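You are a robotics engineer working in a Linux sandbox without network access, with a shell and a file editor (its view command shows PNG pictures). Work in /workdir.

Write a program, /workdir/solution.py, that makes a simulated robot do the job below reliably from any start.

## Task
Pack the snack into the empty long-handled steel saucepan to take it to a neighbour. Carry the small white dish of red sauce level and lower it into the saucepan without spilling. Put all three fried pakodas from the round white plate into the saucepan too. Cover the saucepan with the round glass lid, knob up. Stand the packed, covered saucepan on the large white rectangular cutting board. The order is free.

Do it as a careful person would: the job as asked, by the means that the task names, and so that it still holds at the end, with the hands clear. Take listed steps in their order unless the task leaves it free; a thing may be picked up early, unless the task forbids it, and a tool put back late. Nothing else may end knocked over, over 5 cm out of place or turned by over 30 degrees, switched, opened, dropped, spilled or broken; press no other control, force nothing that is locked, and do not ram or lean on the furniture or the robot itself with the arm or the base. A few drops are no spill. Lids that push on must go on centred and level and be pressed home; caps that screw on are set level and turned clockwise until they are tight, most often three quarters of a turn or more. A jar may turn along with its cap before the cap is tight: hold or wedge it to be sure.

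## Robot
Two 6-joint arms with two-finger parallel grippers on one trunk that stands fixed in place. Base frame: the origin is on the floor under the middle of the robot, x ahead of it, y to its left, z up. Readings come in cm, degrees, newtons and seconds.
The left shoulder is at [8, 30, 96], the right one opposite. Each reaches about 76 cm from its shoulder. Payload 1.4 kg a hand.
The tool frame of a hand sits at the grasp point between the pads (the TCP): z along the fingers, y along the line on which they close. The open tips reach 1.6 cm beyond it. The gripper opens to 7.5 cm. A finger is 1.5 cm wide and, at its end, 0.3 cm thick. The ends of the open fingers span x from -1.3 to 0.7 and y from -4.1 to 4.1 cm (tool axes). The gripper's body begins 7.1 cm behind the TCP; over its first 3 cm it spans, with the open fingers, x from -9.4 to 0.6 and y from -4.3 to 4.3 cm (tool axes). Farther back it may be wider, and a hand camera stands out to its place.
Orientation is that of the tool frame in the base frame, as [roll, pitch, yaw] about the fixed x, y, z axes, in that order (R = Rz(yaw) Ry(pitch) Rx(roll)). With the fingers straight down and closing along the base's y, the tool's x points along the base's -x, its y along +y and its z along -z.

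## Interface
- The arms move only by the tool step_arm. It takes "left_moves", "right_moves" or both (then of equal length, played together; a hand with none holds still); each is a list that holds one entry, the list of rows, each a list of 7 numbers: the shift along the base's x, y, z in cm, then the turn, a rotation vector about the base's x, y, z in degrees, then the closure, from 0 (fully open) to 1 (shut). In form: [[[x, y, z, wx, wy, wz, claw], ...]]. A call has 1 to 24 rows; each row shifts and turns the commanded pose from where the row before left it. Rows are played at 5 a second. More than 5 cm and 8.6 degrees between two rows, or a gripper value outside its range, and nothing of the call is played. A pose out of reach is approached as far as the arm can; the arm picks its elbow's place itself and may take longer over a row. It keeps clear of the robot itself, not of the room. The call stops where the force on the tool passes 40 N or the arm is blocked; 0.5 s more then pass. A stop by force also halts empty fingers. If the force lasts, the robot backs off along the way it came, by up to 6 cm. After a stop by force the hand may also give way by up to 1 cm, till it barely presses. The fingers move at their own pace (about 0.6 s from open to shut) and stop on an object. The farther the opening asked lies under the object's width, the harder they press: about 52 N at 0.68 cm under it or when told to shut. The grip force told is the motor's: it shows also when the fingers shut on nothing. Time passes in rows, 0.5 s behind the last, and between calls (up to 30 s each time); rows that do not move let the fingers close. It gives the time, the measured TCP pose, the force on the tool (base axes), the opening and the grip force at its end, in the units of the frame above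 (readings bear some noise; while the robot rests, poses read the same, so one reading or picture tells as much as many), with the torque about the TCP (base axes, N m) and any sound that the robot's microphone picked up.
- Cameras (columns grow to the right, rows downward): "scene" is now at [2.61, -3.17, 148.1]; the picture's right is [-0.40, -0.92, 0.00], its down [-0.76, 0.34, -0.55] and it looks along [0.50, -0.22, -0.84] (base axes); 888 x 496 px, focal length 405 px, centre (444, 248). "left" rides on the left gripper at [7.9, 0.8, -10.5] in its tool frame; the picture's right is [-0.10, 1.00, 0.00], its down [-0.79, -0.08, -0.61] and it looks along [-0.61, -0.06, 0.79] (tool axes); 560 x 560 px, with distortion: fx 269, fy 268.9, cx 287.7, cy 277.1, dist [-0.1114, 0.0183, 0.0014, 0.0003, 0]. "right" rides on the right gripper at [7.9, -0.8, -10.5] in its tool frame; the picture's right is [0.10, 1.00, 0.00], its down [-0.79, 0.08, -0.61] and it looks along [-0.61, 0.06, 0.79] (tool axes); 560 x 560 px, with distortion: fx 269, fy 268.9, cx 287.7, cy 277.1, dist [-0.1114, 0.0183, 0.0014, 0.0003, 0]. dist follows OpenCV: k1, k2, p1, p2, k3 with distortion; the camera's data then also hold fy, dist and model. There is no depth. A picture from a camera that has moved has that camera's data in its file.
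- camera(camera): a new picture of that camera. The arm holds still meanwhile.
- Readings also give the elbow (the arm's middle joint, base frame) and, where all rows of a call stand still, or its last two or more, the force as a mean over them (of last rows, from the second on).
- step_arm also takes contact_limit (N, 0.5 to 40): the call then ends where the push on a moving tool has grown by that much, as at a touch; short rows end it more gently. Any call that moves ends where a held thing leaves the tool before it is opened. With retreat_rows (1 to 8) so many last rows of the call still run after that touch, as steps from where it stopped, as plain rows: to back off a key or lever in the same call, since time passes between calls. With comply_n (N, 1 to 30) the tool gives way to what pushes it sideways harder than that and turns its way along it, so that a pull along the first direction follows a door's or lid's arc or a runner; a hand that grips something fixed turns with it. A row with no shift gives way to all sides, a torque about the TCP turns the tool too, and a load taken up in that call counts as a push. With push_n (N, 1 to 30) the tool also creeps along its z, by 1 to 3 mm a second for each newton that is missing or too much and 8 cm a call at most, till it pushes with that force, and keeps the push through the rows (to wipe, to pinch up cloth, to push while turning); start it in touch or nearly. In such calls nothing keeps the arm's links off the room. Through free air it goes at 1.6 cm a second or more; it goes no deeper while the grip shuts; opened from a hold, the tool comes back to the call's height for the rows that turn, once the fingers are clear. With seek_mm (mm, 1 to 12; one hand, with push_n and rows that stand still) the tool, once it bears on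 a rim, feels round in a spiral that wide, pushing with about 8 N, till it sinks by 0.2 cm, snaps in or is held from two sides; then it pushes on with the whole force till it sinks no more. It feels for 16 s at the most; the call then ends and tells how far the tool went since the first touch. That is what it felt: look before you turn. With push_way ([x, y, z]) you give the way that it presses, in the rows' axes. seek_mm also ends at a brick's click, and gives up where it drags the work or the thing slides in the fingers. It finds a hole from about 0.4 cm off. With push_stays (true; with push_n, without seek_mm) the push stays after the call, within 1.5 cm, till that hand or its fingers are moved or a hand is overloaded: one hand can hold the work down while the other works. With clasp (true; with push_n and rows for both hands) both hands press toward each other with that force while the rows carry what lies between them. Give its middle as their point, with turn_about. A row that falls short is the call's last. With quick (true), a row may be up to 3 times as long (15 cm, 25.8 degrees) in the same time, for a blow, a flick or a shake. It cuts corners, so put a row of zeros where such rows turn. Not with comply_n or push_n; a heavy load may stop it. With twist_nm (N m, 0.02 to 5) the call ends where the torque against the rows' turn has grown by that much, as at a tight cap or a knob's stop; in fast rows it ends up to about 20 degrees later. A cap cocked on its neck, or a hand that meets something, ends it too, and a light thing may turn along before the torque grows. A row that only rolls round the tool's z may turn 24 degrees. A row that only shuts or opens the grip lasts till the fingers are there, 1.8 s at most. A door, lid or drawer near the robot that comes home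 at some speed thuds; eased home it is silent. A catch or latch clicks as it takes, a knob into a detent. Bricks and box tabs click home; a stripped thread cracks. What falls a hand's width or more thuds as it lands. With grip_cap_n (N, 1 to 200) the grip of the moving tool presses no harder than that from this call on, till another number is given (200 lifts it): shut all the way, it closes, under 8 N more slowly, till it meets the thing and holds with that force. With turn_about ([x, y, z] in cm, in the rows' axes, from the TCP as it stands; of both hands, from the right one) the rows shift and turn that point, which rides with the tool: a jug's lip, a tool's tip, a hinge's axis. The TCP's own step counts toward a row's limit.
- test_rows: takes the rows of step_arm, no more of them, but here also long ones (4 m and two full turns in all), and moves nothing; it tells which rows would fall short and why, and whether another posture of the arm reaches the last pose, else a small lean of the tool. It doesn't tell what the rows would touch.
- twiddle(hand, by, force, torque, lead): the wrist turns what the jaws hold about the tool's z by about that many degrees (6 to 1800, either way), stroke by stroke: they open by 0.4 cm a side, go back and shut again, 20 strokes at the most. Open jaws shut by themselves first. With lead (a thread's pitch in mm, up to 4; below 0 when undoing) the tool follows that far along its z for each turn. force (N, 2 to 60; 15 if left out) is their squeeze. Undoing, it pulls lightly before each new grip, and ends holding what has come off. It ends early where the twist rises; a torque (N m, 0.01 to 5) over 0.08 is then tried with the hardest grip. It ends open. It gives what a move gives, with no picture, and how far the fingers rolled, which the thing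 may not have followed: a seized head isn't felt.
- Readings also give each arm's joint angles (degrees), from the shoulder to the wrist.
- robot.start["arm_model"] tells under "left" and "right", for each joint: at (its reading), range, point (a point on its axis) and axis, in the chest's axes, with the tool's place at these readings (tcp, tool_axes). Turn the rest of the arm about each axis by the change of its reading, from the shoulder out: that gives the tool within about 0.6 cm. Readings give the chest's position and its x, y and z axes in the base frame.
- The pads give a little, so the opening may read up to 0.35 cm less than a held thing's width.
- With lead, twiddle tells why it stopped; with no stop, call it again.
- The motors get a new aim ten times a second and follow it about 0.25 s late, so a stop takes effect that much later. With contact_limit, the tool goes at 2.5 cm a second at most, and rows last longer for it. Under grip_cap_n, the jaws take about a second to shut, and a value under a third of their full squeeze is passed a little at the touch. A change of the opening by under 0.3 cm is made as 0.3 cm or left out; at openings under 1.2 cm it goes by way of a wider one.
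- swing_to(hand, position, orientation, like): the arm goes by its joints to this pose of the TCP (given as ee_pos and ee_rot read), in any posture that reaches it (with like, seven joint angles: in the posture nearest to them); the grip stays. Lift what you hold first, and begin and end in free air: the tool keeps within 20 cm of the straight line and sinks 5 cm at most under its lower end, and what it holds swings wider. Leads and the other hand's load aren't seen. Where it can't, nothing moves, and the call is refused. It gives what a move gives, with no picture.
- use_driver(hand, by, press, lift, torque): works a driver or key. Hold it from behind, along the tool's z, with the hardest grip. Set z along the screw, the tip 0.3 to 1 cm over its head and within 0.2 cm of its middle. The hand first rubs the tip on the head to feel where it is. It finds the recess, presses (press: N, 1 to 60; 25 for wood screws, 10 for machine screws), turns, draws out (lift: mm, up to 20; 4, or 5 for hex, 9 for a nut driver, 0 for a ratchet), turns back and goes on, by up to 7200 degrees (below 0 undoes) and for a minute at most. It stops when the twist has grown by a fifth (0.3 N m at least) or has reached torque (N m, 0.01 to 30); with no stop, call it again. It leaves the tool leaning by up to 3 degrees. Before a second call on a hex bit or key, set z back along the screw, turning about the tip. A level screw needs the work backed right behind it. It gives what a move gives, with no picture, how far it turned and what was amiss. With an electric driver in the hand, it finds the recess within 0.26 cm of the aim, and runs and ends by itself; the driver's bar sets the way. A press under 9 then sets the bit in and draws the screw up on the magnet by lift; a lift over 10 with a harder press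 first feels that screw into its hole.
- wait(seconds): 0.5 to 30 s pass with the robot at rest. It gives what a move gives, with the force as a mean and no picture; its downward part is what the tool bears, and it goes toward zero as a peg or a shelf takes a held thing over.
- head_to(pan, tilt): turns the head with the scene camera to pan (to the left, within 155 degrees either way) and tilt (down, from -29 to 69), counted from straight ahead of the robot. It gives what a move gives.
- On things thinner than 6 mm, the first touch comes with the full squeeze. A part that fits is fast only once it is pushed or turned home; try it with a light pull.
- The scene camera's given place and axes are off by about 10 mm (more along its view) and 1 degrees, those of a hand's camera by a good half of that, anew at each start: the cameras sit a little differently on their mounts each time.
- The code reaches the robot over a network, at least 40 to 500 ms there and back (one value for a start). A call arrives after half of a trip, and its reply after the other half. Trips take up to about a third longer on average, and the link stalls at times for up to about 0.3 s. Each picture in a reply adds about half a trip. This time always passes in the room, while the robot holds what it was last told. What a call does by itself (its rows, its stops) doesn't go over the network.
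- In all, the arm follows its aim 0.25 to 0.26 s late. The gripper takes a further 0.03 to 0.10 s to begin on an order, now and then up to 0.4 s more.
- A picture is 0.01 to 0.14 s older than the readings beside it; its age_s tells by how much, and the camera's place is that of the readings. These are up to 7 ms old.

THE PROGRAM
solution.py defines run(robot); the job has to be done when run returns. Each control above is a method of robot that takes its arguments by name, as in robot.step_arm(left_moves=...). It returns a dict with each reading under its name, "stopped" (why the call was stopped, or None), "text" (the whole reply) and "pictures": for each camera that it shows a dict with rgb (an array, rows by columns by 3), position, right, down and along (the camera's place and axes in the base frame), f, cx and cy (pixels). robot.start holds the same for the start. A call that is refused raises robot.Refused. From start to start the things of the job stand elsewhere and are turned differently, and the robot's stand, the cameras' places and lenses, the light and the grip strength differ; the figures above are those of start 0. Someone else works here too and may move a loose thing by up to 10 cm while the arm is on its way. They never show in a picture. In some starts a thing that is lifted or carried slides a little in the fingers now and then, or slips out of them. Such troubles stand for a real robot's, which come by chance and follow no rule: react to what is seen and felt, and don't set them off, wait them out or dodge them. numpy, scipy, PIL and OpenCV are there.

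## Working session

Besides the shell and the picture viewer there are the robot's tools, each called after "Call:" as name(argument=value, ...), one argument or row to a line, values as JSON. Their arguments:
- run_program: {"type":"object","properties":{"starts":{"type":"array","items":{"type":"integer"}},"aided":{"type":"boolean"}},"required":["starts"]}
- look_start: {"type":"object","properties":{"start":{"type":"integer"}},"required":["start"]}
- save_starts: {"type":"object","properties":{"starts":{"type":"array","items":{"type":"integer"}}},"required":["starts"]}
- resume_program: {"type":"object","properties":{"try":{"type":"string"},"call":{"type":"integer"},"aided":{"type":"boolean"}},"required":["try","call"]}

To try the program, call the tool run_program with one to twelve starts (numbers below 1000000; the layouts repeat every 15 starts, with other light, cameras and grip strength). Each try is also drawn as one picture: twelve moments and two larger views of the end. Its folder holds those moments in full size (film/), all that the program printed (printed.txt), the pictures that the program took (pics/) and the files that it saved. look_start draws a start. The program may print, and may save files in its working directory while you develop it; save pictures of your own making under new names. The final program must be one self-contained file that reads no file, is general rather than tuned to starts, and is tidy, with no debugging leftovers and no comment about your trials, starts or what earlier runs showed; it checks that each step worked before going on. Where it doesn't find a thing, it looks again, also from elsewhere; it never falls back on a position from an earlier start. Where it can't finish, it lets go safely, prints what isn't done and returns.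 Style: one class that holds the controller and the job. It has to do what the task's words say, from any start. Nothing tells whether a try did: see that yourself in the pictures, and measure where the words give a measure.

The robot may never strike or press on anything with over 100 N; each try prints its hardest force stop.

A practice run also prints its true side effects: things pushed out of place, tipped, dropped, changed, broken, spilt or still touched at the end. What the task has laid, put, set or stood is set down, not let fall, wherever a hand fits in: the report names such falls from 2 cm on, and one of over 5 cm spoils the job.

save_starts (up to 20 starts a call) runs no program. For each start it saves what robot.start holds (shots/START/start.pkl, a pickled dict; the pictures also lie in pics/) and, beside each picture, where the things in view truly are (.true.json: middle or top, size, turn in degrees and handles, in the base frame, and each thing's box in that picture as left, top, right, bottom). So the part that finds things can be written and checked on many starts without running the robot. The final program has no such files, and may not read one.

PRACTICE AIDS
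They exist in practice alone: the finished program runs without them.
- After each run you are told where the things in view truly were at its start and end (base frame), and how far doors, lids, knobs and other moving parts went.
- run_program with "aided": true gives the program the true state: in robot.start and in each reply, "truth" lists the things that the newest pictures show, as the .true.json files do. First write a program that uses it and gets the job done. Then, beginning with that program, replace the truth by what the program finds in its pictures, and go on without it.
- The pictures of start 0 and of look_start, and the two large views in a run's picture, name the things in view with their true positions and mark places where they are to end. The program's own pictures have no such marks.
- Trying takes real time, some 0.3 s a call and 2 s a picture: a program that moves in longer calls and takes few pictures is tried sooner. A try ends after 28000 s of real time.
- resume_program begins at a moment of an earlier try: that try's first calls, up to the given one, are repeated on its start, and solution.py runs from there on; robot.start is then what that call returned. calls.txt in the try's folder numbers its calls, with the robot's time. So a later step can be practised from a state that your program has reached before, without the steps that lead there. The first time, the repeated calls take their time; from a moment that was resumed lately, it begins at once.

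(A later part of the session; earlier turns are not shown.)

```bash
cd /workdir/dev; ls -la; wc -l p*.py; cat p3_move.py
```

```text
total 1231096
drwxr-xr-x 6 agent agent      4096 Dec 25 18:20 .
drwxr-xr-x 8 agent agent      4096 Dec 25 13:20 ..
drwxr-xr-x 2 agent agent      4096 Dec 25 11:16 bak1
drwxr-xr-x 2 agent agent      4096 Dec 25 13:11 bak2
drwxr-xr-x 2 agent agent      4096 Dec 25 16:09 bak3
drwxr-xr-x 2 agent agent      4096 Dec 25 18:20 bak4
-rw-r--r-- 1 agent agent      3216 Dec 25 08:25 base.py
-rw-r--r-- 1 agent agent      5509 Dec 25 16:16 devtail.py
-rw-r--r-- 1 agent agent      2883 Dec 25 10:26 devtail_old.txt
-rw-r--r-- 1 agent agent     10694 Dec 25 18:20 e.py
-rw-r--r-- 1 agent agent      1322 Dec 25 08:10 e1.py
-rw-r--r-- 1 agent agent      5683 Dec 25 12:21 e10.py
-rw-r--r-- 1 agent agent      1879 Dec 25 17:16 e11.py
-rw-r--r-- 1 agent agent      1789 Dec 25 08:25 e2.py
-rw-r--r-- 1 agent agent       395 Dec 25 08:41 e3.py
-rw-r--r-- 1 agent agent       994 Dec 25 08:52 e4.py
-rw-r--r-- 1 agent agent      2781 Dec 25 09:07 e5.py
-rw-r--r-- 1 agent agent       638 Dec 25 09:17 e6.py
-rw-r--r-- 1 agent agent      2945 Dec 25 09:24 e7.py
-rw-r--r-- 1 agent agent        28 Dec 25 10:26 e8.py
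-rw-r--r-- 1 agent agent       166 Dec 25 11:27 e9.py
-rw-r--r-- 1 agent agent       376 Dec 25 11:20 ed.py
-rw-r--r-- 1 agent agent      1118 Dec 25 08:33 errfit.py
-rw-r--r-- 1 agent agent      3182 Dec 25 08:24 fing.py
-rw-r--r-- 1 agent agent 656504473 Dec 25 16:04 hd.pkl
-rw-r--r-- 1 agent agent      1753 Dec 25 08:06 kin.py
-rw-r--r-- 1 agent agent  45515531 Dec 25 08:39 known_views.pkl
-rw-r--r-- 1 agent agent       992 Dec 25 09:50 lay.py
-rwxr-xr-x 1 agent agent        77 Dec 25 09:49 mk.sh
-rw-r--r-- 1 agent agent       918 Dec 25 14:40 mv.py
-rw-r--r-- 1 agent agent  73160388 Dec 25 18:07 nar.pkl
-rwxr-xr-x 1 agent agent       276 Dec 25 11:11 o.sh
-rw-r--r-- 1 agent agent      2133 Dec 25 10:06 off.py
-rw-r--r-- 1 agent agent     14148 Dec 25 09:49 old_p1.txt
-rw-r--r-- 1 agent agent     14148 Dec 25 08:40 old_p1_geom.txt
-rw-r--r-- 1 agent agent     16638 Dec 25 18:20 p1a_geom.py
-rw-r--r-- 1 agent agent      8826 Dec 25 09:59 p1c_old.txt
-rw-r--r-- 1 agent agent     14132 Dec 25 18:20 p1c_pics.py
-rw-r--r-- 1 agent agent     20302 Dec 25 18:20 p2_core.py
-rw-r--r-- 1 agent agent     12205 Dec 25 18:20 p3_move.py
-rw-r--r-- 1 agent agent      7497 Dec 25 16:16 p4_look.py
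-rw-r--r-- 1 agent agent     22387 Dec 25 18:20 p5_job.py
-rw-r--r-- 1 agent agent       199 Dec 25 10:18 prof.py
-rw-r--r-- 1 agent agent 462630918 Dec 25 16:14 ring.pkl
-rw-r--r-- 1 agent agent       997 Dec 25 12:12 sheet.py
-rw-r--r-- 1 agent agent      4706 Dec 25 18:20 sim.py
-rw-r--r-- 1 agent agent      1054 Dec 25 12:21 sim10.py
-rwxr-xr-x 1 agent agent       347 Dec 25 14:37 sum.sh
-rw-r--r-- 1 agent agent       524 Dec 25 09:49 t1.py
-rw-r--r-- 1 agent agent       686 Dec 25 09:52 t2.py
-rw-r--r-- 1 agent agent      1064 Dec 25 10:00 t3.py
-rw-r--r-- 1 agent agent       725 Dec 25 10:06 t4.py
-rw-r--r-- 1 agent agent      1072 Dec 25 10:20 t5.py
-rw-r--r-- 1 agent agent       964 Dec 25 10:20 t6.py
-rw-r--r-- 1 agent agent      1127 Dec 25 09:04 t_arm.py
-rw-r--r-- 1 agent agent      1190 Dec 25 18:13 t_bl.py
-rw-r--r-- 1 agent agent      1312 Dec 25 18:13 t_bl2.py
-rw-r--r-- 1 agent agent      1083 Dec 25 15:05 t_blk.py
-rw-r--r-- 1 agent agent      1032 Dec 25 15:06 t_blk2.py
-rw-r--r-- 1 agent agent      1865 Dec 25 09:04 t_clear.py
-rw-r--r-- 1 agent agent      1418 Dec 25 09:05 t_clear2.py
-rw-r--r-- 1 agent agent      1171 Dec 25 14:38 t_cov.py
-rw-r--r-- 1 agent agent       881 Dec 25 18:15 t_cr.py
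-rw-r--r-- 1 agent agent      1297 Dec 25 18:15 t_cr2.py
-rw-r--r-- 1 agent agent       406 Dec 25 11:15 t_crop.py
-rw-r--r-- 1 agent agent       904 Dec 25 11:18 t_dbg.py
-rw-r--r-- 1 agent agent       666 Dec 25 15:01 t_dish.py
-rw-r--r-- 1 agent agent      1360 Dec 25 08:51 t_grip.py
-rw-r--r-- 1 agent agent      1202 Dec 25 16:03 t_hd.py
-rw-r--r-- 1 agent agent      1690 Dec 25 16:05 t_hd2.py
-rw-r--r-- 1 agent agent       430 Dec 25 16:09 t_hd3.py
-rw-r--r-- 1 agent agent      1221 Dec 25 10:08 t_head.py
-rw-r--r-- 1 agent agent       657 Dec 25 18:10 t_j.py
-rw-r--r-- 1 agent agent       998 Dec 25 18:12 t_j2.py
-rw-r--r-- 1 agent agent      1018 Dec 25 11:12 t_lag.py
-rw-r--r-- 1 agent agent      1145 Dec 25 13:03 t_lid.py
-rw-r--r-- 1 agent agent      1168 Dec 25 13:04 t_lid2.py
-rw-r--r-- 1 agent agent      1014 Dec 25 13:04 t_lid3.py
-rw-r--r-- 1 agent agent      1001 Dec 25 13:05 t_lid4.py
-rw-r--r-- 1 agent agent       767 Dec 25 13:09 t_lid5.py
-rw-r--r-- 1 agent agent       766 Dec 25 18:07 t_nar.py
-rw-r--r-- 1 agent agent      1036 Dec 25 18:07 t_nar2.py
-rw-r--r-- 1 agent agent      1234 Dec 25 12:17 t_pak.py
-rw-r--r-- 1 agent agent      1750 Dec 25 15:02 t_pk.py
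-rw-r--r-- 1 agent agent       586 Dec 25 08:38 t_prof.py
-rw-r--r-- 1 agent agent      3494 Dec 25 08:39 t_prof2.py
-rw-r--r-- 1 agent agent       578 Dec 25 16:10 t_ring.py
-rw-r--r-- 1 agent agent      1167 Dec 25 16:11 t_ring2.py
-rw-r--r-- 1 agent agent       966 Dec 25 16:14 t_ring3.py
-rw-r--r-- 1 agent agent      1352 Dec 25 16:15 t_ring4.py
-rw-r--r-- 1 agent agent       557 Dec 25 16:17 t_ring5.py
-rw-r--r-- 1 agent agent      1688 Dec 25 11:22 t_sight.py
-rw-r--r-- 1 agent agent      1262 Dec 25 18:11 t_sl.py
-rw-r--r-- 1 agent agent       850 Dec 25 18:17 t_tc2.py
-rw-r--r-- 1 agent agent       754 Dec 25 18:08 t_tch.py
-rw-r--r-- 1 agent agent       985 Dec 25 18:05 t_tr.py
-rw-r--r-- 1 agent agent      1553 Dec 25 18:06 t_tr2.py
-rw-r--r-- 1 agent agent       756 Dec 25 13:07 t_tr3.py
-rw-r--r-- 1 agent agent      1726 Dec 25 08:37 t_vis.py
-rw-r--r-- 1 agent agent  22052703 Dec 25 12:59 trials.pkl
-rw-r--r-- 1 agent agent    207688 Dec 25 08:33 true_poses.pkl
-rw-r--r-- 1 agent agent      1326 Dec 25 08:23 view.py
-rw-r--r-- 1 agent agent      6968 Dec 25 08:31 vis0.py
-rw-r--r-- 1 agent agent     16148 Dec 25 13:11 x1.py
  347 p1a_geom.py
  250 p1c_pics.py
  379 p2_core.py
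  209 p3_move.py
  130 p4_look.py
  409 p5_job.py
    4 prof.py
 1728 total
    # ------------------------------------------------------------------------ planning

    def obstacles(self, *left_out):
        """All that the hands must keep clear of, but for the named parts."""
        def pakodas(places):
            return [upright(place, PAKODA_RADIUS, place[2] + PAKODA_MIDDLE) for place in places]

        pan, plate, lid, board = (self.rim(name) for name in ("pan", "plate", "lid", "board"))
        deep, wide = self.board_axes()
        things = {
            "counter": [upright(np.zeros(3), 300, self.counter)],
            "robot": [upright(np.array([0, -28, 0]), 12, 150, end=np.array([0, 28, 0]))],
            "clutter": [upright(board + 40 * deep - 90 * wide, 30, self.counter + 8.5, end=board + 40 * deep + 90 * wide)],
            "board": [upright(board - 15 * wide + part * deep, 5, board[2], end=board + 15 * wide + part * deep)
                      for part in (-8.2, 0, 8.2)],
            "plate": [upright(plate, RIMS["plate"][0], plate[2], hollow=8.0)],
            "dish": [upright(self.rim("dish"), RIMS["dish"][0], self.rim("dish")[2])],
            "lid": [upright(lid, RIMS["lid"][0], lid[2] + 1), upright(lid, 6, lid[2] + 2.4)],
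            "knob": [upright(lid, 2, lid[2] + KNOB_OVER_RIM + 0.7)],
            "pan": [upright(pan, RIMS["pan"][0], pan[2], hollow=PAN_INSIDE)],
            "handle": [upright(pan + 10.5 * heading(self.handle), 1.4, pan[2], end=pan + HANDLE_END * heading(self.handle))],
            "floors": [upright(plate, 8.0, self.counter + PLATE_FLOOR - 0.5), upright(pan, 8.0, self.pan_floor - 0.5)],
            "pakoda": pakodas(self.loose[:1]), "others": pakodas(self.loose[1:]), "packed": pakodas(self.packed)}
        return [thing for name, parts in things.items() if name not in left_out for thing in parts]

    def parts(self, name):
        """The obstacles that go along when a thing is carried."""
        if name == "pan":
            return ("pan", "handle", "packed") + ("dish",) * self.in_pan(self.rim("dish"))
        return ("lid", "knob") if name == "lid" else (name,)

    def spare(self, hand, positions, rots):
        return reach_to_spare(self.arm[hand], self.state[STATE[hand]], positions, rots)

    def rate(self, hand, keys, liking, body, obstacles, wanted, least=0.0, overreach=-1.3):
        """Scores of many paths through key poses: the liking for each, less what it lacks in reach
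        and in wanted clearance. One that is out of reach, too tight or not among the better ones
        scores -inf."""
        positions = np.stack([np.broadcast_to(position, (len(liking), 3)) for position, _ in keys], 1)
        rots = np.stack([np.broadcast_to(rot, (len(liking), 3, 3)) for _, rot in keys], 1)

        def strain(spare):
            return np.where(spare > overreach, 1.5 * np.maximum(0.8 - spare, 0) ** 2, np.inf)

        scores = liking - strain(self.spare(hand, positions, rots).min(axis=1))
        for count, steps in ((5000, 1), (400, 5)):
            best = np.argsort(-scores)[:min(count, np.isfinite(scores).sum())]
            scores = np.full(len(liking), -np.inf)
            for first in range(0, len(best), 100):
                part = best[first:first + 100]
                poses = between(positions[part], rots[part], steps)
                room = clearance(placed(body, *poses), obstacles)
                lack = np.maximum(wanted - room, 0) ** 2
                score = liking[part] - 4 * lack.mean(axis=1) - 4 * lack.max(axis=1)
                score -= strain(self.spare(hand, *poses).min(axis=1))
                scores[part] = np.where(room.min(axis=1) > least, score, -np.inf)
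        return scores

    def body(self, hand, gap, spacing=2.0):
        points = hand_points(gap, self.mount[hand], spacing)
        return np.vstack([points, self.held.points]) if self.held else points

    def radial(self, hand, point):
        return bearing(point - self.arm[hand].points[0])

    def distance(self, hand, point):
        return flat(point - self.arm[hand].points[1])

    # ------------------------------------------------------------------------ moving

    def play(self, rows, **options):
        """Play each hand's rows together; tell why they were stopped, if they were."""
        count = max(len(part) for part in rows.values())
        rows = {hand: [[*map(float, row), self.claw[hand]] for row in list(part) + [np.zeros(6)] * (count - len(part))]
                for hand, part in rows.items()}
        for first in range(0, count, 24):
            moves = {hand + "_moves": [part[first:first + 24]] for hand, part in rows.items()}
            self.reading = self.robot.step_arm(**moves, **options)
            stopped = self.reading["stopped"] or ""
            if self.held:
                self.follow_hold(rows.get(self.held.hand, [])[first:first + 24], stopped)
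            if stopped:
                break
        return stopped

    def follow_hold(self, rows, stopped):
        """Keep track of the pose commanded to the loaded hand, and notice if the load slides or is gone.
        A stop takes back the lead by which the soft arm bears its load; that slack is noted.
        A load that only shifts in the fingers stops the arm just as one that falls out."""
        held, grip, reached = self.held, GRIPS[self.held.name], self.read_pose(self.held.hand)
        for row in np.array(rows):
            held.aim = held.aim[0] + row[:3], turn(row[3:6] * DEG) @ held.aim[1]
        held.slack = straight_rows(reached, held.aim, 1.2) if STALLED in stopped and held.aim[0][2] > reached[0][2] else []
        if stopped:
            held.aim = reached
        if held.name == "pan" and not held.slid and grip.widths[0] < self.gap(held.hand) < held.width - PAN_SLID:
            held.slid, drop = True, 0.75 * grip.slide * UP @ self.pose(held.hand)[1]
            held.middle, held.points = held.middle - drop, held.points - drop
            raise Setback("the saucepan slid in the fingers")
        if SHIFTED in stopped and self.gap(held.hand) > grip.widths[0]:
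            self.set_gap(held.hand, 0, grip.force)
            held.width = self.gap(held.hand)
        if self.gap(held.hand) < grip.widths[0]:
            tcp, tool = self.pose(held.hand)
            self.way_out[held.hand] = self.way_out[held.hand] or [(tcp + 3 * UP, tool)]
            self.note_release()
            raise Setback(f"the {held.name} slipped out of the fingers")

    def note_release(self):
        """What was held now lies below where the hand had it."""
        held, self.held = self.held, None
        tcp, tool = self.pose(held.hand)
        place = tcp + tool @ held.middle
        angle = turn_between(held.grasp.rots[0], tool)[2]
        self.note_move(held.name, held.grasp.middle, place, angle)
        if held.name != "pakoda":
            self.forget(held.name, 0.6)

    def as_read(self, hand, position, rot):
        """The pose that the arm reads when the tool truly is at a pose."""
        arm, offsets = self.arm[hand], self.state[STATE[hand]]
        seed = np.array([arm.axes[0, 2] * self.radial(hand, position), 0.4, 1.2, 0.8, np.pi / 2, 0.0])
        joints, miss = inverse(SimpleNamespace(**{**vars(arm), "at": arm.at - offsets}), position, rot, seed)
        if miss > 1.5:
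            raise Setback(f"the {hand} hand can't reach {np.round(position).tolist()}")
        return forward(arm, joints)[:2]

    def rows_through(self, hand, keys, pace):
        """Rows that take the tool straight from pose to pose, easing off at each."""
        poses = [self.read_pose(hand)] + [self.as_read(hand, *key) for key in keys]
        return [row for start, end in zip(poses, poses[1:]) for row in straight_rows(start, end, pace)] + [np.zeros(6)]

    def go(self, hand, keys, pace):
        """Take the tool through poses; a loaded arm that has stalled first takes up its slack."""
        return self.play({hand: (self.held.slack if self.held else []) + self.rows_through(hand, keys, pace)})

    def move(self, hand, position, rot, pace=1.5, within=0.3, tries=8):
        """Move the tool straight to a pose and correct what the soft joints leave over. A loaded
        arm that stalls below the pose tries again. Gives the distance by which it stays short."""
        corrected = 0.0
        for count in range(tries):
            stopped = self.go(hand, [(position, rot)], pace)
            tcp, tool = self.pose(hand)
            miss = max(length(position - tcp), 0.2 * length(turn_between(tool, rot)) / DEG)
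            corrected += miss
            sagged = STALLED in stopped and self.held and tcp[2] < position[2]
            if not sagged and (miss < within or (stopped and SHIFTED not in stopped) or (count > 2 and corrected > 3)):
                break
        return length(position - tcp)

    def withdraw(self, hand):
        """Leave a narrow place by the way on which the hand came in."""
        keys, self.way_out[hand] = self.way_out[hand], ()
        if keys:
            self.play({hand: self.rows_through(hand, keys, 1.2)})

    def travel(self, hand, position, rot, tries=3):
        """Take the tool to a pose through free air: up and back, across, then out and down."""
        self.withdraw(hand)
        here, now = self.pose(hand)
        level = bool(self.held) and self.held.name != "pakoda"
        rises, backs = [0, 2.5, 5, 8, 11, 14], [0, 3, 7]
        up, back, end_up, end_back, flip = grid(rises, backs, rises, backs, [0] if level else [0, 1])
        first = here + np.outer(up, UP) - np.outer(back, heading(self.radial(hand, here)))
        last = position + np.outer(end_up, UP) - np.outer(end_back, heading(self.radial(hand, position)))
        halfway = turn(turn_between(now, rot) / 2) @ now @ turns("ZYZ", flip * np.pi, 0, 0)
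        middle = (first + last) / 2
        bulge = np.maximum(np.minimum(self.distance(hand, first), self.distance(hand, last)) - 3 - self.distance(hand, middle), 0)
        middle += bulge[:, None] * heading(self.radial(hand, middle))
        keys = [(here, now), (first, now), (middle, halfway), (last, rot), (position, rot)]
        way = length(first - here) + length(last - first) + length(position - last)
        body = self.body(hand, max(self.gap(hand), 7.5 * (1 - self.claw[hand])))
        obstacles = self.obstacles(*self.parts(self.held.name) if self.held else ())
        ends = np.array([here, position]), np.array([now, rot])
        least = min(*clearance(placed(body, *ends), obstacles), 0.2) - 0.3
        liking = -0.04 * way - 3 * flip - 0.1 * (up + end_up) * level - 0.1 * (np.sign(up + back) + np.sign(end_up + end_back))
        scores = self.rate(hand, keys, liking, body, obstacles, 2.5, least, overreach=min(*self.spare(hand, *ends), -1) - 0.3)
        best = scores.argmax()
        if np.isinf(scores[best]):
            raise Setback(f"the {hand} hand has no free way")
        keys = [(first[best], now)] + [(middle[best], halfway[best])] * bool(flip[best] or bulge[best])
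        keys += [(last[best], rot), (position, rot)]
        stopped = self.go(hand, keys, GRIPS[self.held.name].pace if self.held else 4.0)
        if tries > 1 and self.held and (SHIFTED in stopped or self.held.slack):
            self.travel(hand, position, rot, tries - 1)
        elif stopped:
            raise Setback(f"the {hand} hand was stopped on its way: {stopped}")

    def move_both(self, poses):
        return self.play({hand: self.rows_through(hand, [pose], 4.0) for hand, pose in poses.items()})

    def set_gap(self, hand, gap, force=200):
        """Open or close the jaws to a width, pressing no harder than a force."""
        self.claw[hand] = float(np.clip(1 - gap / 7.5, 0, 1))
        for _ in range(4):
            before = self.gap(hand)
            self.play({hand: [np.zeros(6)] * 3}, grip_cap_n=force)
            if force > 8 or abs(self.gap(hand) - before) < 0.06:
                break

    def park_pose(self, hand):
        side = SIDE[hand]
        return np.array([20.0, side * 54.0, self.counter + 19]), leaning(side * 55 * DEG, 30 * DEG)

    def park(self, *hands):
        for hand in hands:
            if length(self.pose(hand)[0] - self.park_pose(hand)[0]) > 5:
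                self.travel(hand, *self.park_pose(hand))
```

```bash
cd /workdir/dev; cat p5_job.py
```

```text
    # ------------------------------------------------------------------------ taking and setting down

    def grasps(self, hand, name):
        """The best grasp of each kind that a hand has of a thing."""
        middle = self.place_of(name)
        radial, swings = self.radial(hand, middle), degrees(-50, 50, 10)
        kinds = len(swings)
        if name == "pakoda":
            tilt, roll, swing = grid(degrees(4, 34, 6), degrees(-100, 100, 20), swings)
            rots = leaning(radial + swing, tilt, roll)
            rise = fingertip_rise(hand_points(GRIPS[name].gap, self.mount[hand], 2.0), rots, 0.1)
            positions = middle - rots @ PAKODA_IN_HAND + np.outer(rise, UP)
            across = np.cos(2 * bearing(rots[:, :, 1]) - np.angle(self.narrow))
            liking = 2 * across - np.abs(tilt - 8 * DEG) - 2 * np.abs(rots[:, 2, 1]) - 2 * rise
        elif name == "lid":
            tilt, swing = grid(degrees(46, 64, 3), swings)
            rots = leaning(radial + swing, tilt)
            positions, liking = middle + KNOB_OVER_RIM * UP - 0.4 * rots[:, :, 2], -np.abs(tilt - 50 * DEG)
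        else:
            tilts, liked = (degrees(23, 56, 3), 26 * DEG) if name == "dish" else (degrees(45, 65, 5), 50 * DEG)
            side, tilt, swing = grid([1, -1], tilts, swings)
            positions, rots = pinch_pose(name, middle, radial + swing, side, tilt)
            liking, kinds = -3 * np.abs(tilt - liked), kinds if name == "dish" else 1
        grip = GRIPS[name]
        places, poses = self.as_it_lies(name, positions, rots)
        scores = self.rate(hand, [(places + grip.height * UP, poses), (places, poses)], liking - 0.4 * np.abs(swing),
                           hand_points(grip.gap, self.mount[hand], 1.2), self.obstacles("knob" if name == "lid" else name),
                           0.9 if name == "pakoda" else 1.8).reshape(-1, kinds)
        best = (scores.argmax(axis=1) + kinds * np.arange(len(scores)))[np.isfinite(scores.max(axis=1))]
        if not len(best):
            raise Setback(f"the {hand} hand can't get at the {name}")
        return SimpleNamespace(middle=middle, positions=positions[best], rots=rots[best], scores=scores.ravel()[best])

    def plan_carry(self, hand, name, spots, liking, support, entry=None, grasps=None):
        """The best way to take a thing and set it down level at one of the spots, or None.

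        The liking is given for each spot, or for each spot and each of the turns in TURNS.
        """
        grasps = grasps or (self.held.grasp if self.held else self.grasps(hand, name))
        shapes = np.array([thing_points(name, self.handle + angle) for angle in TURNS])
        room = clearance(spots[:, None, None] + shapes, self.obstacles("counter", "floors", *support, *self.parts(name)))
        liking = np.where(room > 0.1, liking - 2 * np.maximum(GRIPS[name].room - room, 0) ** 2 - 0.1 * np.abs(TURNS), -np.inf)
        spot, angle = np.nonzero(np.isfinite(liking))
        grasp, pair = grid(np.arange(len(grasps.scores)), np.arange(len(spot)))
        spot, angle = spot[pair], angle[pair]
        if not len(spot):
            return None
        positions, rots = carried(grasps.positions[grasp], grasps.rots[grasp], grasps.middle, spots[spot], TURNS[angle])
        keys, tight = [positions + GRIPS[name].hover * UP, positions], name == "dish" and "pan" in support
        if entry is not None:
            keys.insert(0, positions + entry - spots[spot])
        scores = self.rate(hand, [(key, rots) for key in keys], grasps.scores[grasp] + liking[spot, angle],
                           hand_points(GRIPS[name].parting, self.mount[hand], 0.8 if tight else 2.0),
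                           self.obstacles(*self.parts(name)), 0.9 if tight else 1.8)
        best = scores.argmax()
        if np.isinf(scores[best]):
            return None
        return SimpleNamespace(score=scores[best], middle=grasps.middle, position=grasps.positions[grasp[best]],
                               rot=grasps.rots[grasp[best]], spot=spots[spot[best]],
                               keys=[(key[best], rots[best]) for key in keys])

    def grasp(self, hand, name, planner):
        """Look at a thing and grasp it as the planner says."""
        grip = GRIPS[name]
        self.park(*set(HANDS) - {hand})
        self.claw[hand] = 1 - grip.gap / 7.5
        for attempt in range(4):
            was = self.place_of(name)
            self.look_at(hand, name, needed(planner(), name).rot)
            plan = needed(planner(), name)
            position, rot = self.as_it_lies(name, plan.position, plan.rot)
            above = position + grip.height * UP, rot
            self.travel(hand, *above)
            self.move(hand, *above, within=0.45)
            place = self.check_place(hand, name)
            if place is None and attempt and flat(plan.middle - was) < 1:
                place = plan.middle
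            if place is not None and flat(place - plan.middle) < 1.5:
                break
        else:
            raise Setback(f"the {name} doesn't stay where it is")
        position = position + place - plan.middle
        self.way_out[hand] = [above]
        if self.move(hand, position, rot, pace=0.9, within=0.25, tries=3 if name == "pakoda" else 8) > 0.9:
            raise Setback(f"the hand met something on its way to the {name}")
        over = self.pose(hand)[0][2] - position[2]
        if name == "pakoda" and over > 0.2:
            # Fingertips that press on the floor would stall under so light a squeeze.
            self.play({hand: [np.r_[1.6 * over * UP, 0, 0, 0], np.zeros(6)]})
        middle, aim = (place - at_height(position, self.pose(hand)[0][2])) @ rot, self.read_pose(hand)
        self.set_gap(hand, 0, grip.force)
        if not grip.widths[0] < self.gap(hand) < grip.widths[1]:
            self.set_gap(hand, grip.gap)
            raise Setback(f"the fingers missed the {name}")
        grasp = SimpleNamespace(middle=place, positions=(place - plan.rot @ middle)[None], rots=plan.rot[None],
                                scores=np.zeros(1))
        self.held = SimpleNamespace(hand=hand, name=name, width=self.gap(hand), middle=middle, grasp=grasp, aim=aim,
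                                    points=middle + thing_points(name, self.handle) @ plan.rot, slack=[], slid=False)

    def take(self, hand, name, planner):
        """Grasp a thing and lift it. A pakoda that feels wide is grasped anew, across its other side."""
        self.grasp(hand, name, planner)
        if name == "pakoda" and self.gap(hand) > PAKODA_NARROW:
            self.narrow = -2 * np.exp(2j * bearing(self.held.grasp.rots[0][:, 1]))
            self.held = None
            self.set_gap(hand, GRIPS[name].gap)
            self.grasp(hand, name, planner)
        self.lift()

    def lift(self):
        """Raise what is held clear of its support."""
        hand, name, grip = self.held.hand, self.held.name, GRIPS[self.held.name]
        position, rot = self.over_start()
        self.way_out[hand] = ()
        self.move(hand, position, rot, pace=0.8, within=grip.within + 0.4)
        if position[2] - self.pose(hand)[0][2] > 0.6 * grip.hover:
            raise Setback(f"the {name} doesn't come up")

    def set_down(self, planner, target=None):
        """Carry what is held to where the planner says, lower it, let go and rise."""
        hand, name = self.held.hand, self.held.name
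        grip, steady = GRIPS[name], False
        for _ in range(4):
            plan = needed(planner(), name)
            self.travel(hand, *plan.keys[0])
            self.move(hand, *plan.keys[0], pace=1.0, within=grip.within)
            was = self.rim(target or name)
            place = self.check_place(hand, target) if target else was
            if place is None and steady:
                place = was
            if place is None:
                self.travel(hand, *self.over_start())
                if self.sight(self.picture("scene"), target) is None:
                    raise Setback(f"the {target} isn't where it was")
                steady = flat(self.rim(target) - was) < 1
            elif flat(place - was) < 1.5:
                break
        else:
            raise Setback(f"the {target} doesn't stay where it is")
        keys = [(position + place - was, rot) for position, rot in plan.keys]
        for count, key in enumerate(keys[1:]):
            self.way_out[hand] = keys[count::-1]
            short = self.move(hand, *key, pace=1.0) if name == "pakoda" or key is not keys[-1] else self.land(*key)
            if short > grip.slide:
                raise Setback(f"the {name} met something on its way down")
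        self.let_go()
        self.withdraw(hand)

    def over_start(self):
        """The pose in which the loaded hand was just after lifting."""
        return self.held.grasp.positions[0] + GRIPS[self.held.name].hover * UP, self.held.grasp.rots[0]

    def land(self, position, rot):
        """Lower what is held to a pose and hand its weight over to what lies below, so that the
        soft arm neither presses nor springs back on letting go. Gives how far it stays above."""
        hand = self.held.hand
        for count in range(3):
            stopped = self.play({hand: self.rows_through(hand, [(position, rot)], 0.7)})
            lags = not count and not stopped and 0.6 < self.pose(hand)[0][2] - position[2] < 2
            if not lags and SHIFTED not in stopped:
                break
        goal = self.as_read(hand, position, rot)
        for _ in range(3):
            before = self.read_pose(hand)[0][2]
            eased = at_height(goal[0], before - 0.3), goal[1]
            self.play({hand: straight_rows(self.held.aim, eased, 0.8) + [np.zeros(6)]})
            if before - self.read_pose(hand)[0][2] < 0.4:
                return self.pose(hand)[0][2] - position[2]
            if self.pose(hand)[0][2] < position[2] - 2:
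                break
        raise Setback(f"nothing bears the {self.held.name}")

    def let_go(self):
        hand, name = self.held.hand, self.held.name
        if name in ("pan", "lid"):
            tcp, tool = self.pose(hand)
            self.way_out[hand] = [(tcp + GRIPS[name].height * UP, tool)]
        self.note_release()
        self.set_gap(hand, self.gap(hand) + GRIPS[name].parting)

    def resting(self, name, places, base):
        """Where a thing's rim is when it stands at places on a support of this height."""
        places = np.atleast_2d(places)
        return np.c_[places[:, :2], np.full(len(places), self.counter + base + RIMS[name][1])]

    # ------------------------------------------------------------------------ the job

    def bring_pan_near(self):
        """Unless it stands so already, stand the saucepan where the left hand can work deep inside it."""
        def liking(spots, handles):
            away = np.abs(wrap(handles - self.radial("left", spots)[:, None] + 65 * DEG))
            return (-0.5 * np.maximum(self.distance("left", spots) - PACKING_DISTANCE, 0)[:, None] ** 2
                    - 8 * np.maximum(away - 55 * DEG, 0) ** 2)

        def planner():
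            pan = self.rim("pan")
            nearest = min(pan[0], self.rim("lid")[0] - 0.5, self.rim("plate")[0] - 1.5)
            spots = np.stack(grid(nearest + np.arange(0, 9, 1.5), np.arange(-15, 25, 1.0)), 1)
            spots = self.resting("pan", spots, 0)
            spots = spots[np.abs(self.distance("left", spots) - PACKING_DISTANCE) < 4]
            merit = liking(spots, self.handle + TURNS) - 0.03 * flat(spots - pan)[:, None]
            return self.plan_carry("right", "pan", spots, merit, ())

        if liking(self.rim("pan")[None], np.array([self.handle])).item() < -2.5:
            self.take("right", "pan", planner)
            self.set_down(planner)

    def plan_insertion(self, grasps=None):
        """The best way to stand the dish in the saucepan, to one side as the left arm sees it."""
        pan = self.rim("pan")
        radial = self.radial("left", pan)
        angle, radius = grid(degrees(-175, 180, 10), [2.7, 3.1])
        spots = self.resting("dish", pan + radius[:, None] * heading(radial + angle), self.base["pan"] + PAN_FLOOR)
        liking = -2 * np.abs(np.abs(angle) - 85 * DEG) * (len(self.packed) < 3) + 0.6 * (radius - 3)
        entry = pan + (RIMS["dish"][1] + 1.2) * UP - 1.5 * heading(radial)
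        return self.plan_carry("left", "dish", spots, liking[:, None], ("pan",), entry, grasps)

    def dish_spot(self):
        """Where in the saucepan the dish stands or is going to stand; None if there is no room for it."""
        if self.in_pan(self.rim("dish")):
            return self.rim("dish")
        side, tilt = grid([1, -1], degrees(23, 29, 3))
        azimuth = np.full(len(side), self.radial("left", self.rim("pan")))
        positions, rots = pinch_pose("dish", np.zeros(3), azimuth, side, tilt)
        plan = self.plan_insertion(SimpleNamespace(middle=np.zeros(3), positions=positions, rots=rots,
                                                   scores=np.zeros(len(side))))
        return plan and plan.spot

    def unpack_one(self):
        """Choose a pakoda that lies in the dish's way to be laid anew, the innermost first."""
        packed = sorted(self.packed, key=lambda place: flat(place - self.rim("pan")))
        for k in [*range(len(packed)), 0]:
            self.packed = packed[:k] + packed[k + 1:]
            if self.dish_spot() is not None:
                break
        self.loose.insert(0, packed[k])
        self.delivered -= 1

    def plan_slot(self):
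        """The best way to lay a pakoda in the saucepan. The side away from the dish's spot is
        filled from as near to the left shoulder as the hand gets."""
        pan = self.rim("pan")
        radial = self.radial("left", pan)
        angle, radius = grid(degrees(-135, 135, 7.5), [3.8, 4.5, 5.2])
        slots = self.pakoda_level(pan) + radius[:, None] * heading(radial + angle)
        dish = needed(self.dish_spot(), "dish")
        room = np.min([flat(slots - dish) - 2.5] + [flat(slots - place) for place in self.packed], axis=0)
        room -= 2 * PAKODA_RADIUS
        slot, swing, tilt, roll = grid(np.flatnonzero(room > -0.8), degrees(-80, 80, 20), degrees(4, 36, 8),
                                       degrees(-120, 120, 15))
        if not len(slot):
            return None
        rots = leaning(radial + swing, tilt, roll)
        body = hand_points((self.held.width if self.held else 3.4) + GRIPS["pakoda"].parting, self.mount["left"], 0.8)
        fall = np.maximum(fingertip_rise(body, rots, 0.2), 0.2)
        positions = slots[slot] + np.outer(fall, UP) - rots @ PAKODA_IN_HAND
        entry = pan + (PAKODA_MIDDLE + 2.0) * UP - 1.5 * heading(radial) - rots @ PAKODA_IN_HAND
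        liking = 2 * np.abs(angle[slot]) - 3 * np.maximum(0.6 - room[slot], 0) ** 2 + 0.4 * radius[slot] - fall
        keys = [entry, positions + GRIPS["pakoda"].hover * UP, positions]
        obstacles = self.obstacles("pakoda", "packed") + [upright(place, 0.6, place[2] + 0.4) for place in self.packed]
        scores = self.rate("left", [(key, rots) for key in keys], liking, body, obstacles, 0.9)
        best = scores.argmax()
        if np.isinf(scores[best]):
            return None
        return SimpleNamespace(keys=[(key[best], rots[best]) for key in keys])

    def pack_pakodas(self):
        def planner():
            grasps = self.grasps("left", "pakoda")
            best = (grasps.scores - 0.4 * length(turn_between(grasps.rots, slot.keys[0][1]))).argmax()
            return SimpleNamespace(middle=grasps.middle, position=grasps.positions[best], rot=grasps.rots[best])

        self.bring_pan_near()
        self.park("right")
        for _ in range(PAKODAS + 4):
            self.look_into_pan("left")
            self.loose.sort(key=lambda place: self.distance("left", place))
            if self.packed and self.dish_spot() is None:
                self.unpack_one()
            counts = len(self.packed), self.delivered
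            if min(counts) >= PAKODAS:
                return
            if not self.loose:
                self.see_loose(self.look_at("left", "plate"))
            if not self.loose and max(counts) >= PAKODAS:
                return
            if not self.loose:
                raise Setback("a pakoda is missing")
            slot = needed(self.plan_slot(), "pakoda")
            self.take("left", "pakoda", planner)
            self.set_down(self.plan_slot, "pan")
            self.delivered += 1
        raise Setback("the pakodas aren't all in the saucepan")

    def pack_dish(self):
        """Lower the dish into the saucepan. Where the hand can't take it steeply enough for that,
        the dish first goes onto the empty plate, which is nearer."""
        def to_plate():
            spots = self.resting("dish", self.rim("plate"), PLATE_FLOOR)
            return self.plan_carry("left", "dish", spots, np.zeros((1, 1)), ("plate",))

        if not self.in_pan(self.rim("dish")):
            self.bring_pan_near()
            direct = self.plan_insertion()
            if (direct is None or direct.score < -2.5) and flat(self.rim("dish") - self.rim("plate")) > 4:
                self.take("left", "dish", to_plate)
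                self.set_down(to_plate, "plate")
            self.take("left", "dish", self.plan_insertion)
            self.set_down(self.plan_insertion, "pan")
        view = self.look_into_pan("left")
        if self.find(view, "dish") is None or not self.in_pan(self.rim("dish")):
            raise Setback("the dish doesn't show in the saucepan")

    def stand_on_board(self):
        def planner():
            deep, wide = self.board_axes()
            back, aside = grid(np.arange(-4.8, 0.1, 0.6), np.arange(-9, 9.1, 1.5))
            spots = self.resting("pan", self.rim("board") + np.outer(back, deep) + np.outer(aside, wide), RIMS["board"][1])
            liking = (-0.6 * np.maximum(10.5 - self.on_board(spots), 0) ** 2
                      - 0.25 * np.maximum(self.distance("right", spots) - 60, 0) ** 2)
            handles = self.handle + TURNS
            under_hand = np.maximum(np.abs(wrap(handles - self.radial("right", spots)[:, None])) - 140 * DEG, 0)
            overhang = np.maximum(4.5 - self.on_board(spots[:, None] + RIMS["pan"][0] * heading(handles)), 0)
            return self.plan_carry("right", "pan", spots, liking[:, None] - 4 * under_hand - 0.3 * overhang ** 2, ("board",))

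        if self.on_board(self.rim("pan")) < 7.4:
            self.take("right", "pan", planner)
            self.set_down(planner, "board")
        self.look_at("right", "pan")
        if self.on_board(self.rim("pan")) < 7.4:
            raise Setback("the saucepan doesn't stand on the board")

    def cover(self):
        """Lay the lid on the saucepan; lift and shift it again until it lies level in its seat."""
        def planner():
            seat = self.lid_seat()
            radial = self.radial("right", seat)
            beside = 0 if self.covered else 3 * heading(radial) + 10 * heading(radial + np.pi / 2)
            return self.plan_carry("right", "lid", seat[None], np.zeros((1, 1)), ("pan", "handle"), seat + 4 * UP - beside)

        if not self.covered:
            position, rot = needed(planner(), "lid").keys[-1]
            self.travel("right", position + 5 * UP - 3 * heading(self.radial("right", position)), rot)
            self.sight(self.picture("right"), "pan")
        for _ in range(5):
            if self.covered:
                self.look_at("right", "lid")
                if not self.tilt["lid"].any() and flat(self.rim("lid") - self.rim("pan")) < 1.6:
                    return
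            target = None if self.covered else "pan"
            self.take("right", "lid", planner)
            self.set_down(planner, target)
        raise Setback("the lid doesn't lie in its seat")

    def put_back(self):
        """Set down what is held where it was taken or, if the fingers barely hold it, where it is."""
        if self.held and self.held.slid:
            self.put_down_here()
        elif self.held:
            hand, grasp = self.held.hand, self.held.grasp
            self.travel(hand, *self.over_start())
            self.move(hand, *self.over_start(), pace=1.0, within=GRIPS[self.held.name].within)
            self.way_out[hand] = [self.over_start()]
            self.land(grasp.positions[0], grasp.rots[0])
            self.let_go()

    def put_down_here(self):
        """Lower what is held straight onto whatever lies below it."""
        if self.held:
            tcp, tool = self.pose(self.held.hand)
            lowest = placed(self.held.points, tcp, tool)[:, 2].min()
            floor = self.counter + self.support(self.held.name, tcp + tool @ self.held.middle)
            self.way_out[self.held.hand] = [(tcp, tool)]
            self.land(tcp - (lowest - floor) * UP, tool)
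            self.let_go()

    def recover(self):
        """Put back what is held, clear the view and look at everything anew."""
        self.put_back()
        self.park(*HANDS)
        self.survey()

    def attempt(self, step, *arguments):
        """Do a step and tell whether it worked."""
        try:
            step(*arguments)
            return True
        except (Setback, self.robot.Refused) as setback:
            print("Setback:", setback)
            return False

    def do_job(self):
        steps = [(self.prepare, "readying the hands"), (self.survey, "finding the things"),
                 (self.calibrate, "measuring the arms"), (self.pack_pakodas, "putting the pakodas into the saucepan"),
                 (self.pack_dish, "lowering the dish into the saucepan"),
                 (self.stand_on_board, "standing the saucepan on the board"), (self.cover, "covering the saucepan")]
        setbacks, in_order = 0, True
        while steps and setbacks < MOST_SETBACKS:
            if in_order or not self.known("board"):
                in_order = self.attempt(steps[0][0])
                steps = steps[in_order:]
            else:
                in_order = self.attempt(self.recover)
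            setbacks += not in_order
        self.attempt(self.put_back)
        self.attempt(self.put_down_here)
        for hand in self.mount:
            self.attempt(self.park, hand)
        print("Not done: " + "; ".join(label for _, label in steps) if steps else "The job is done.")
```

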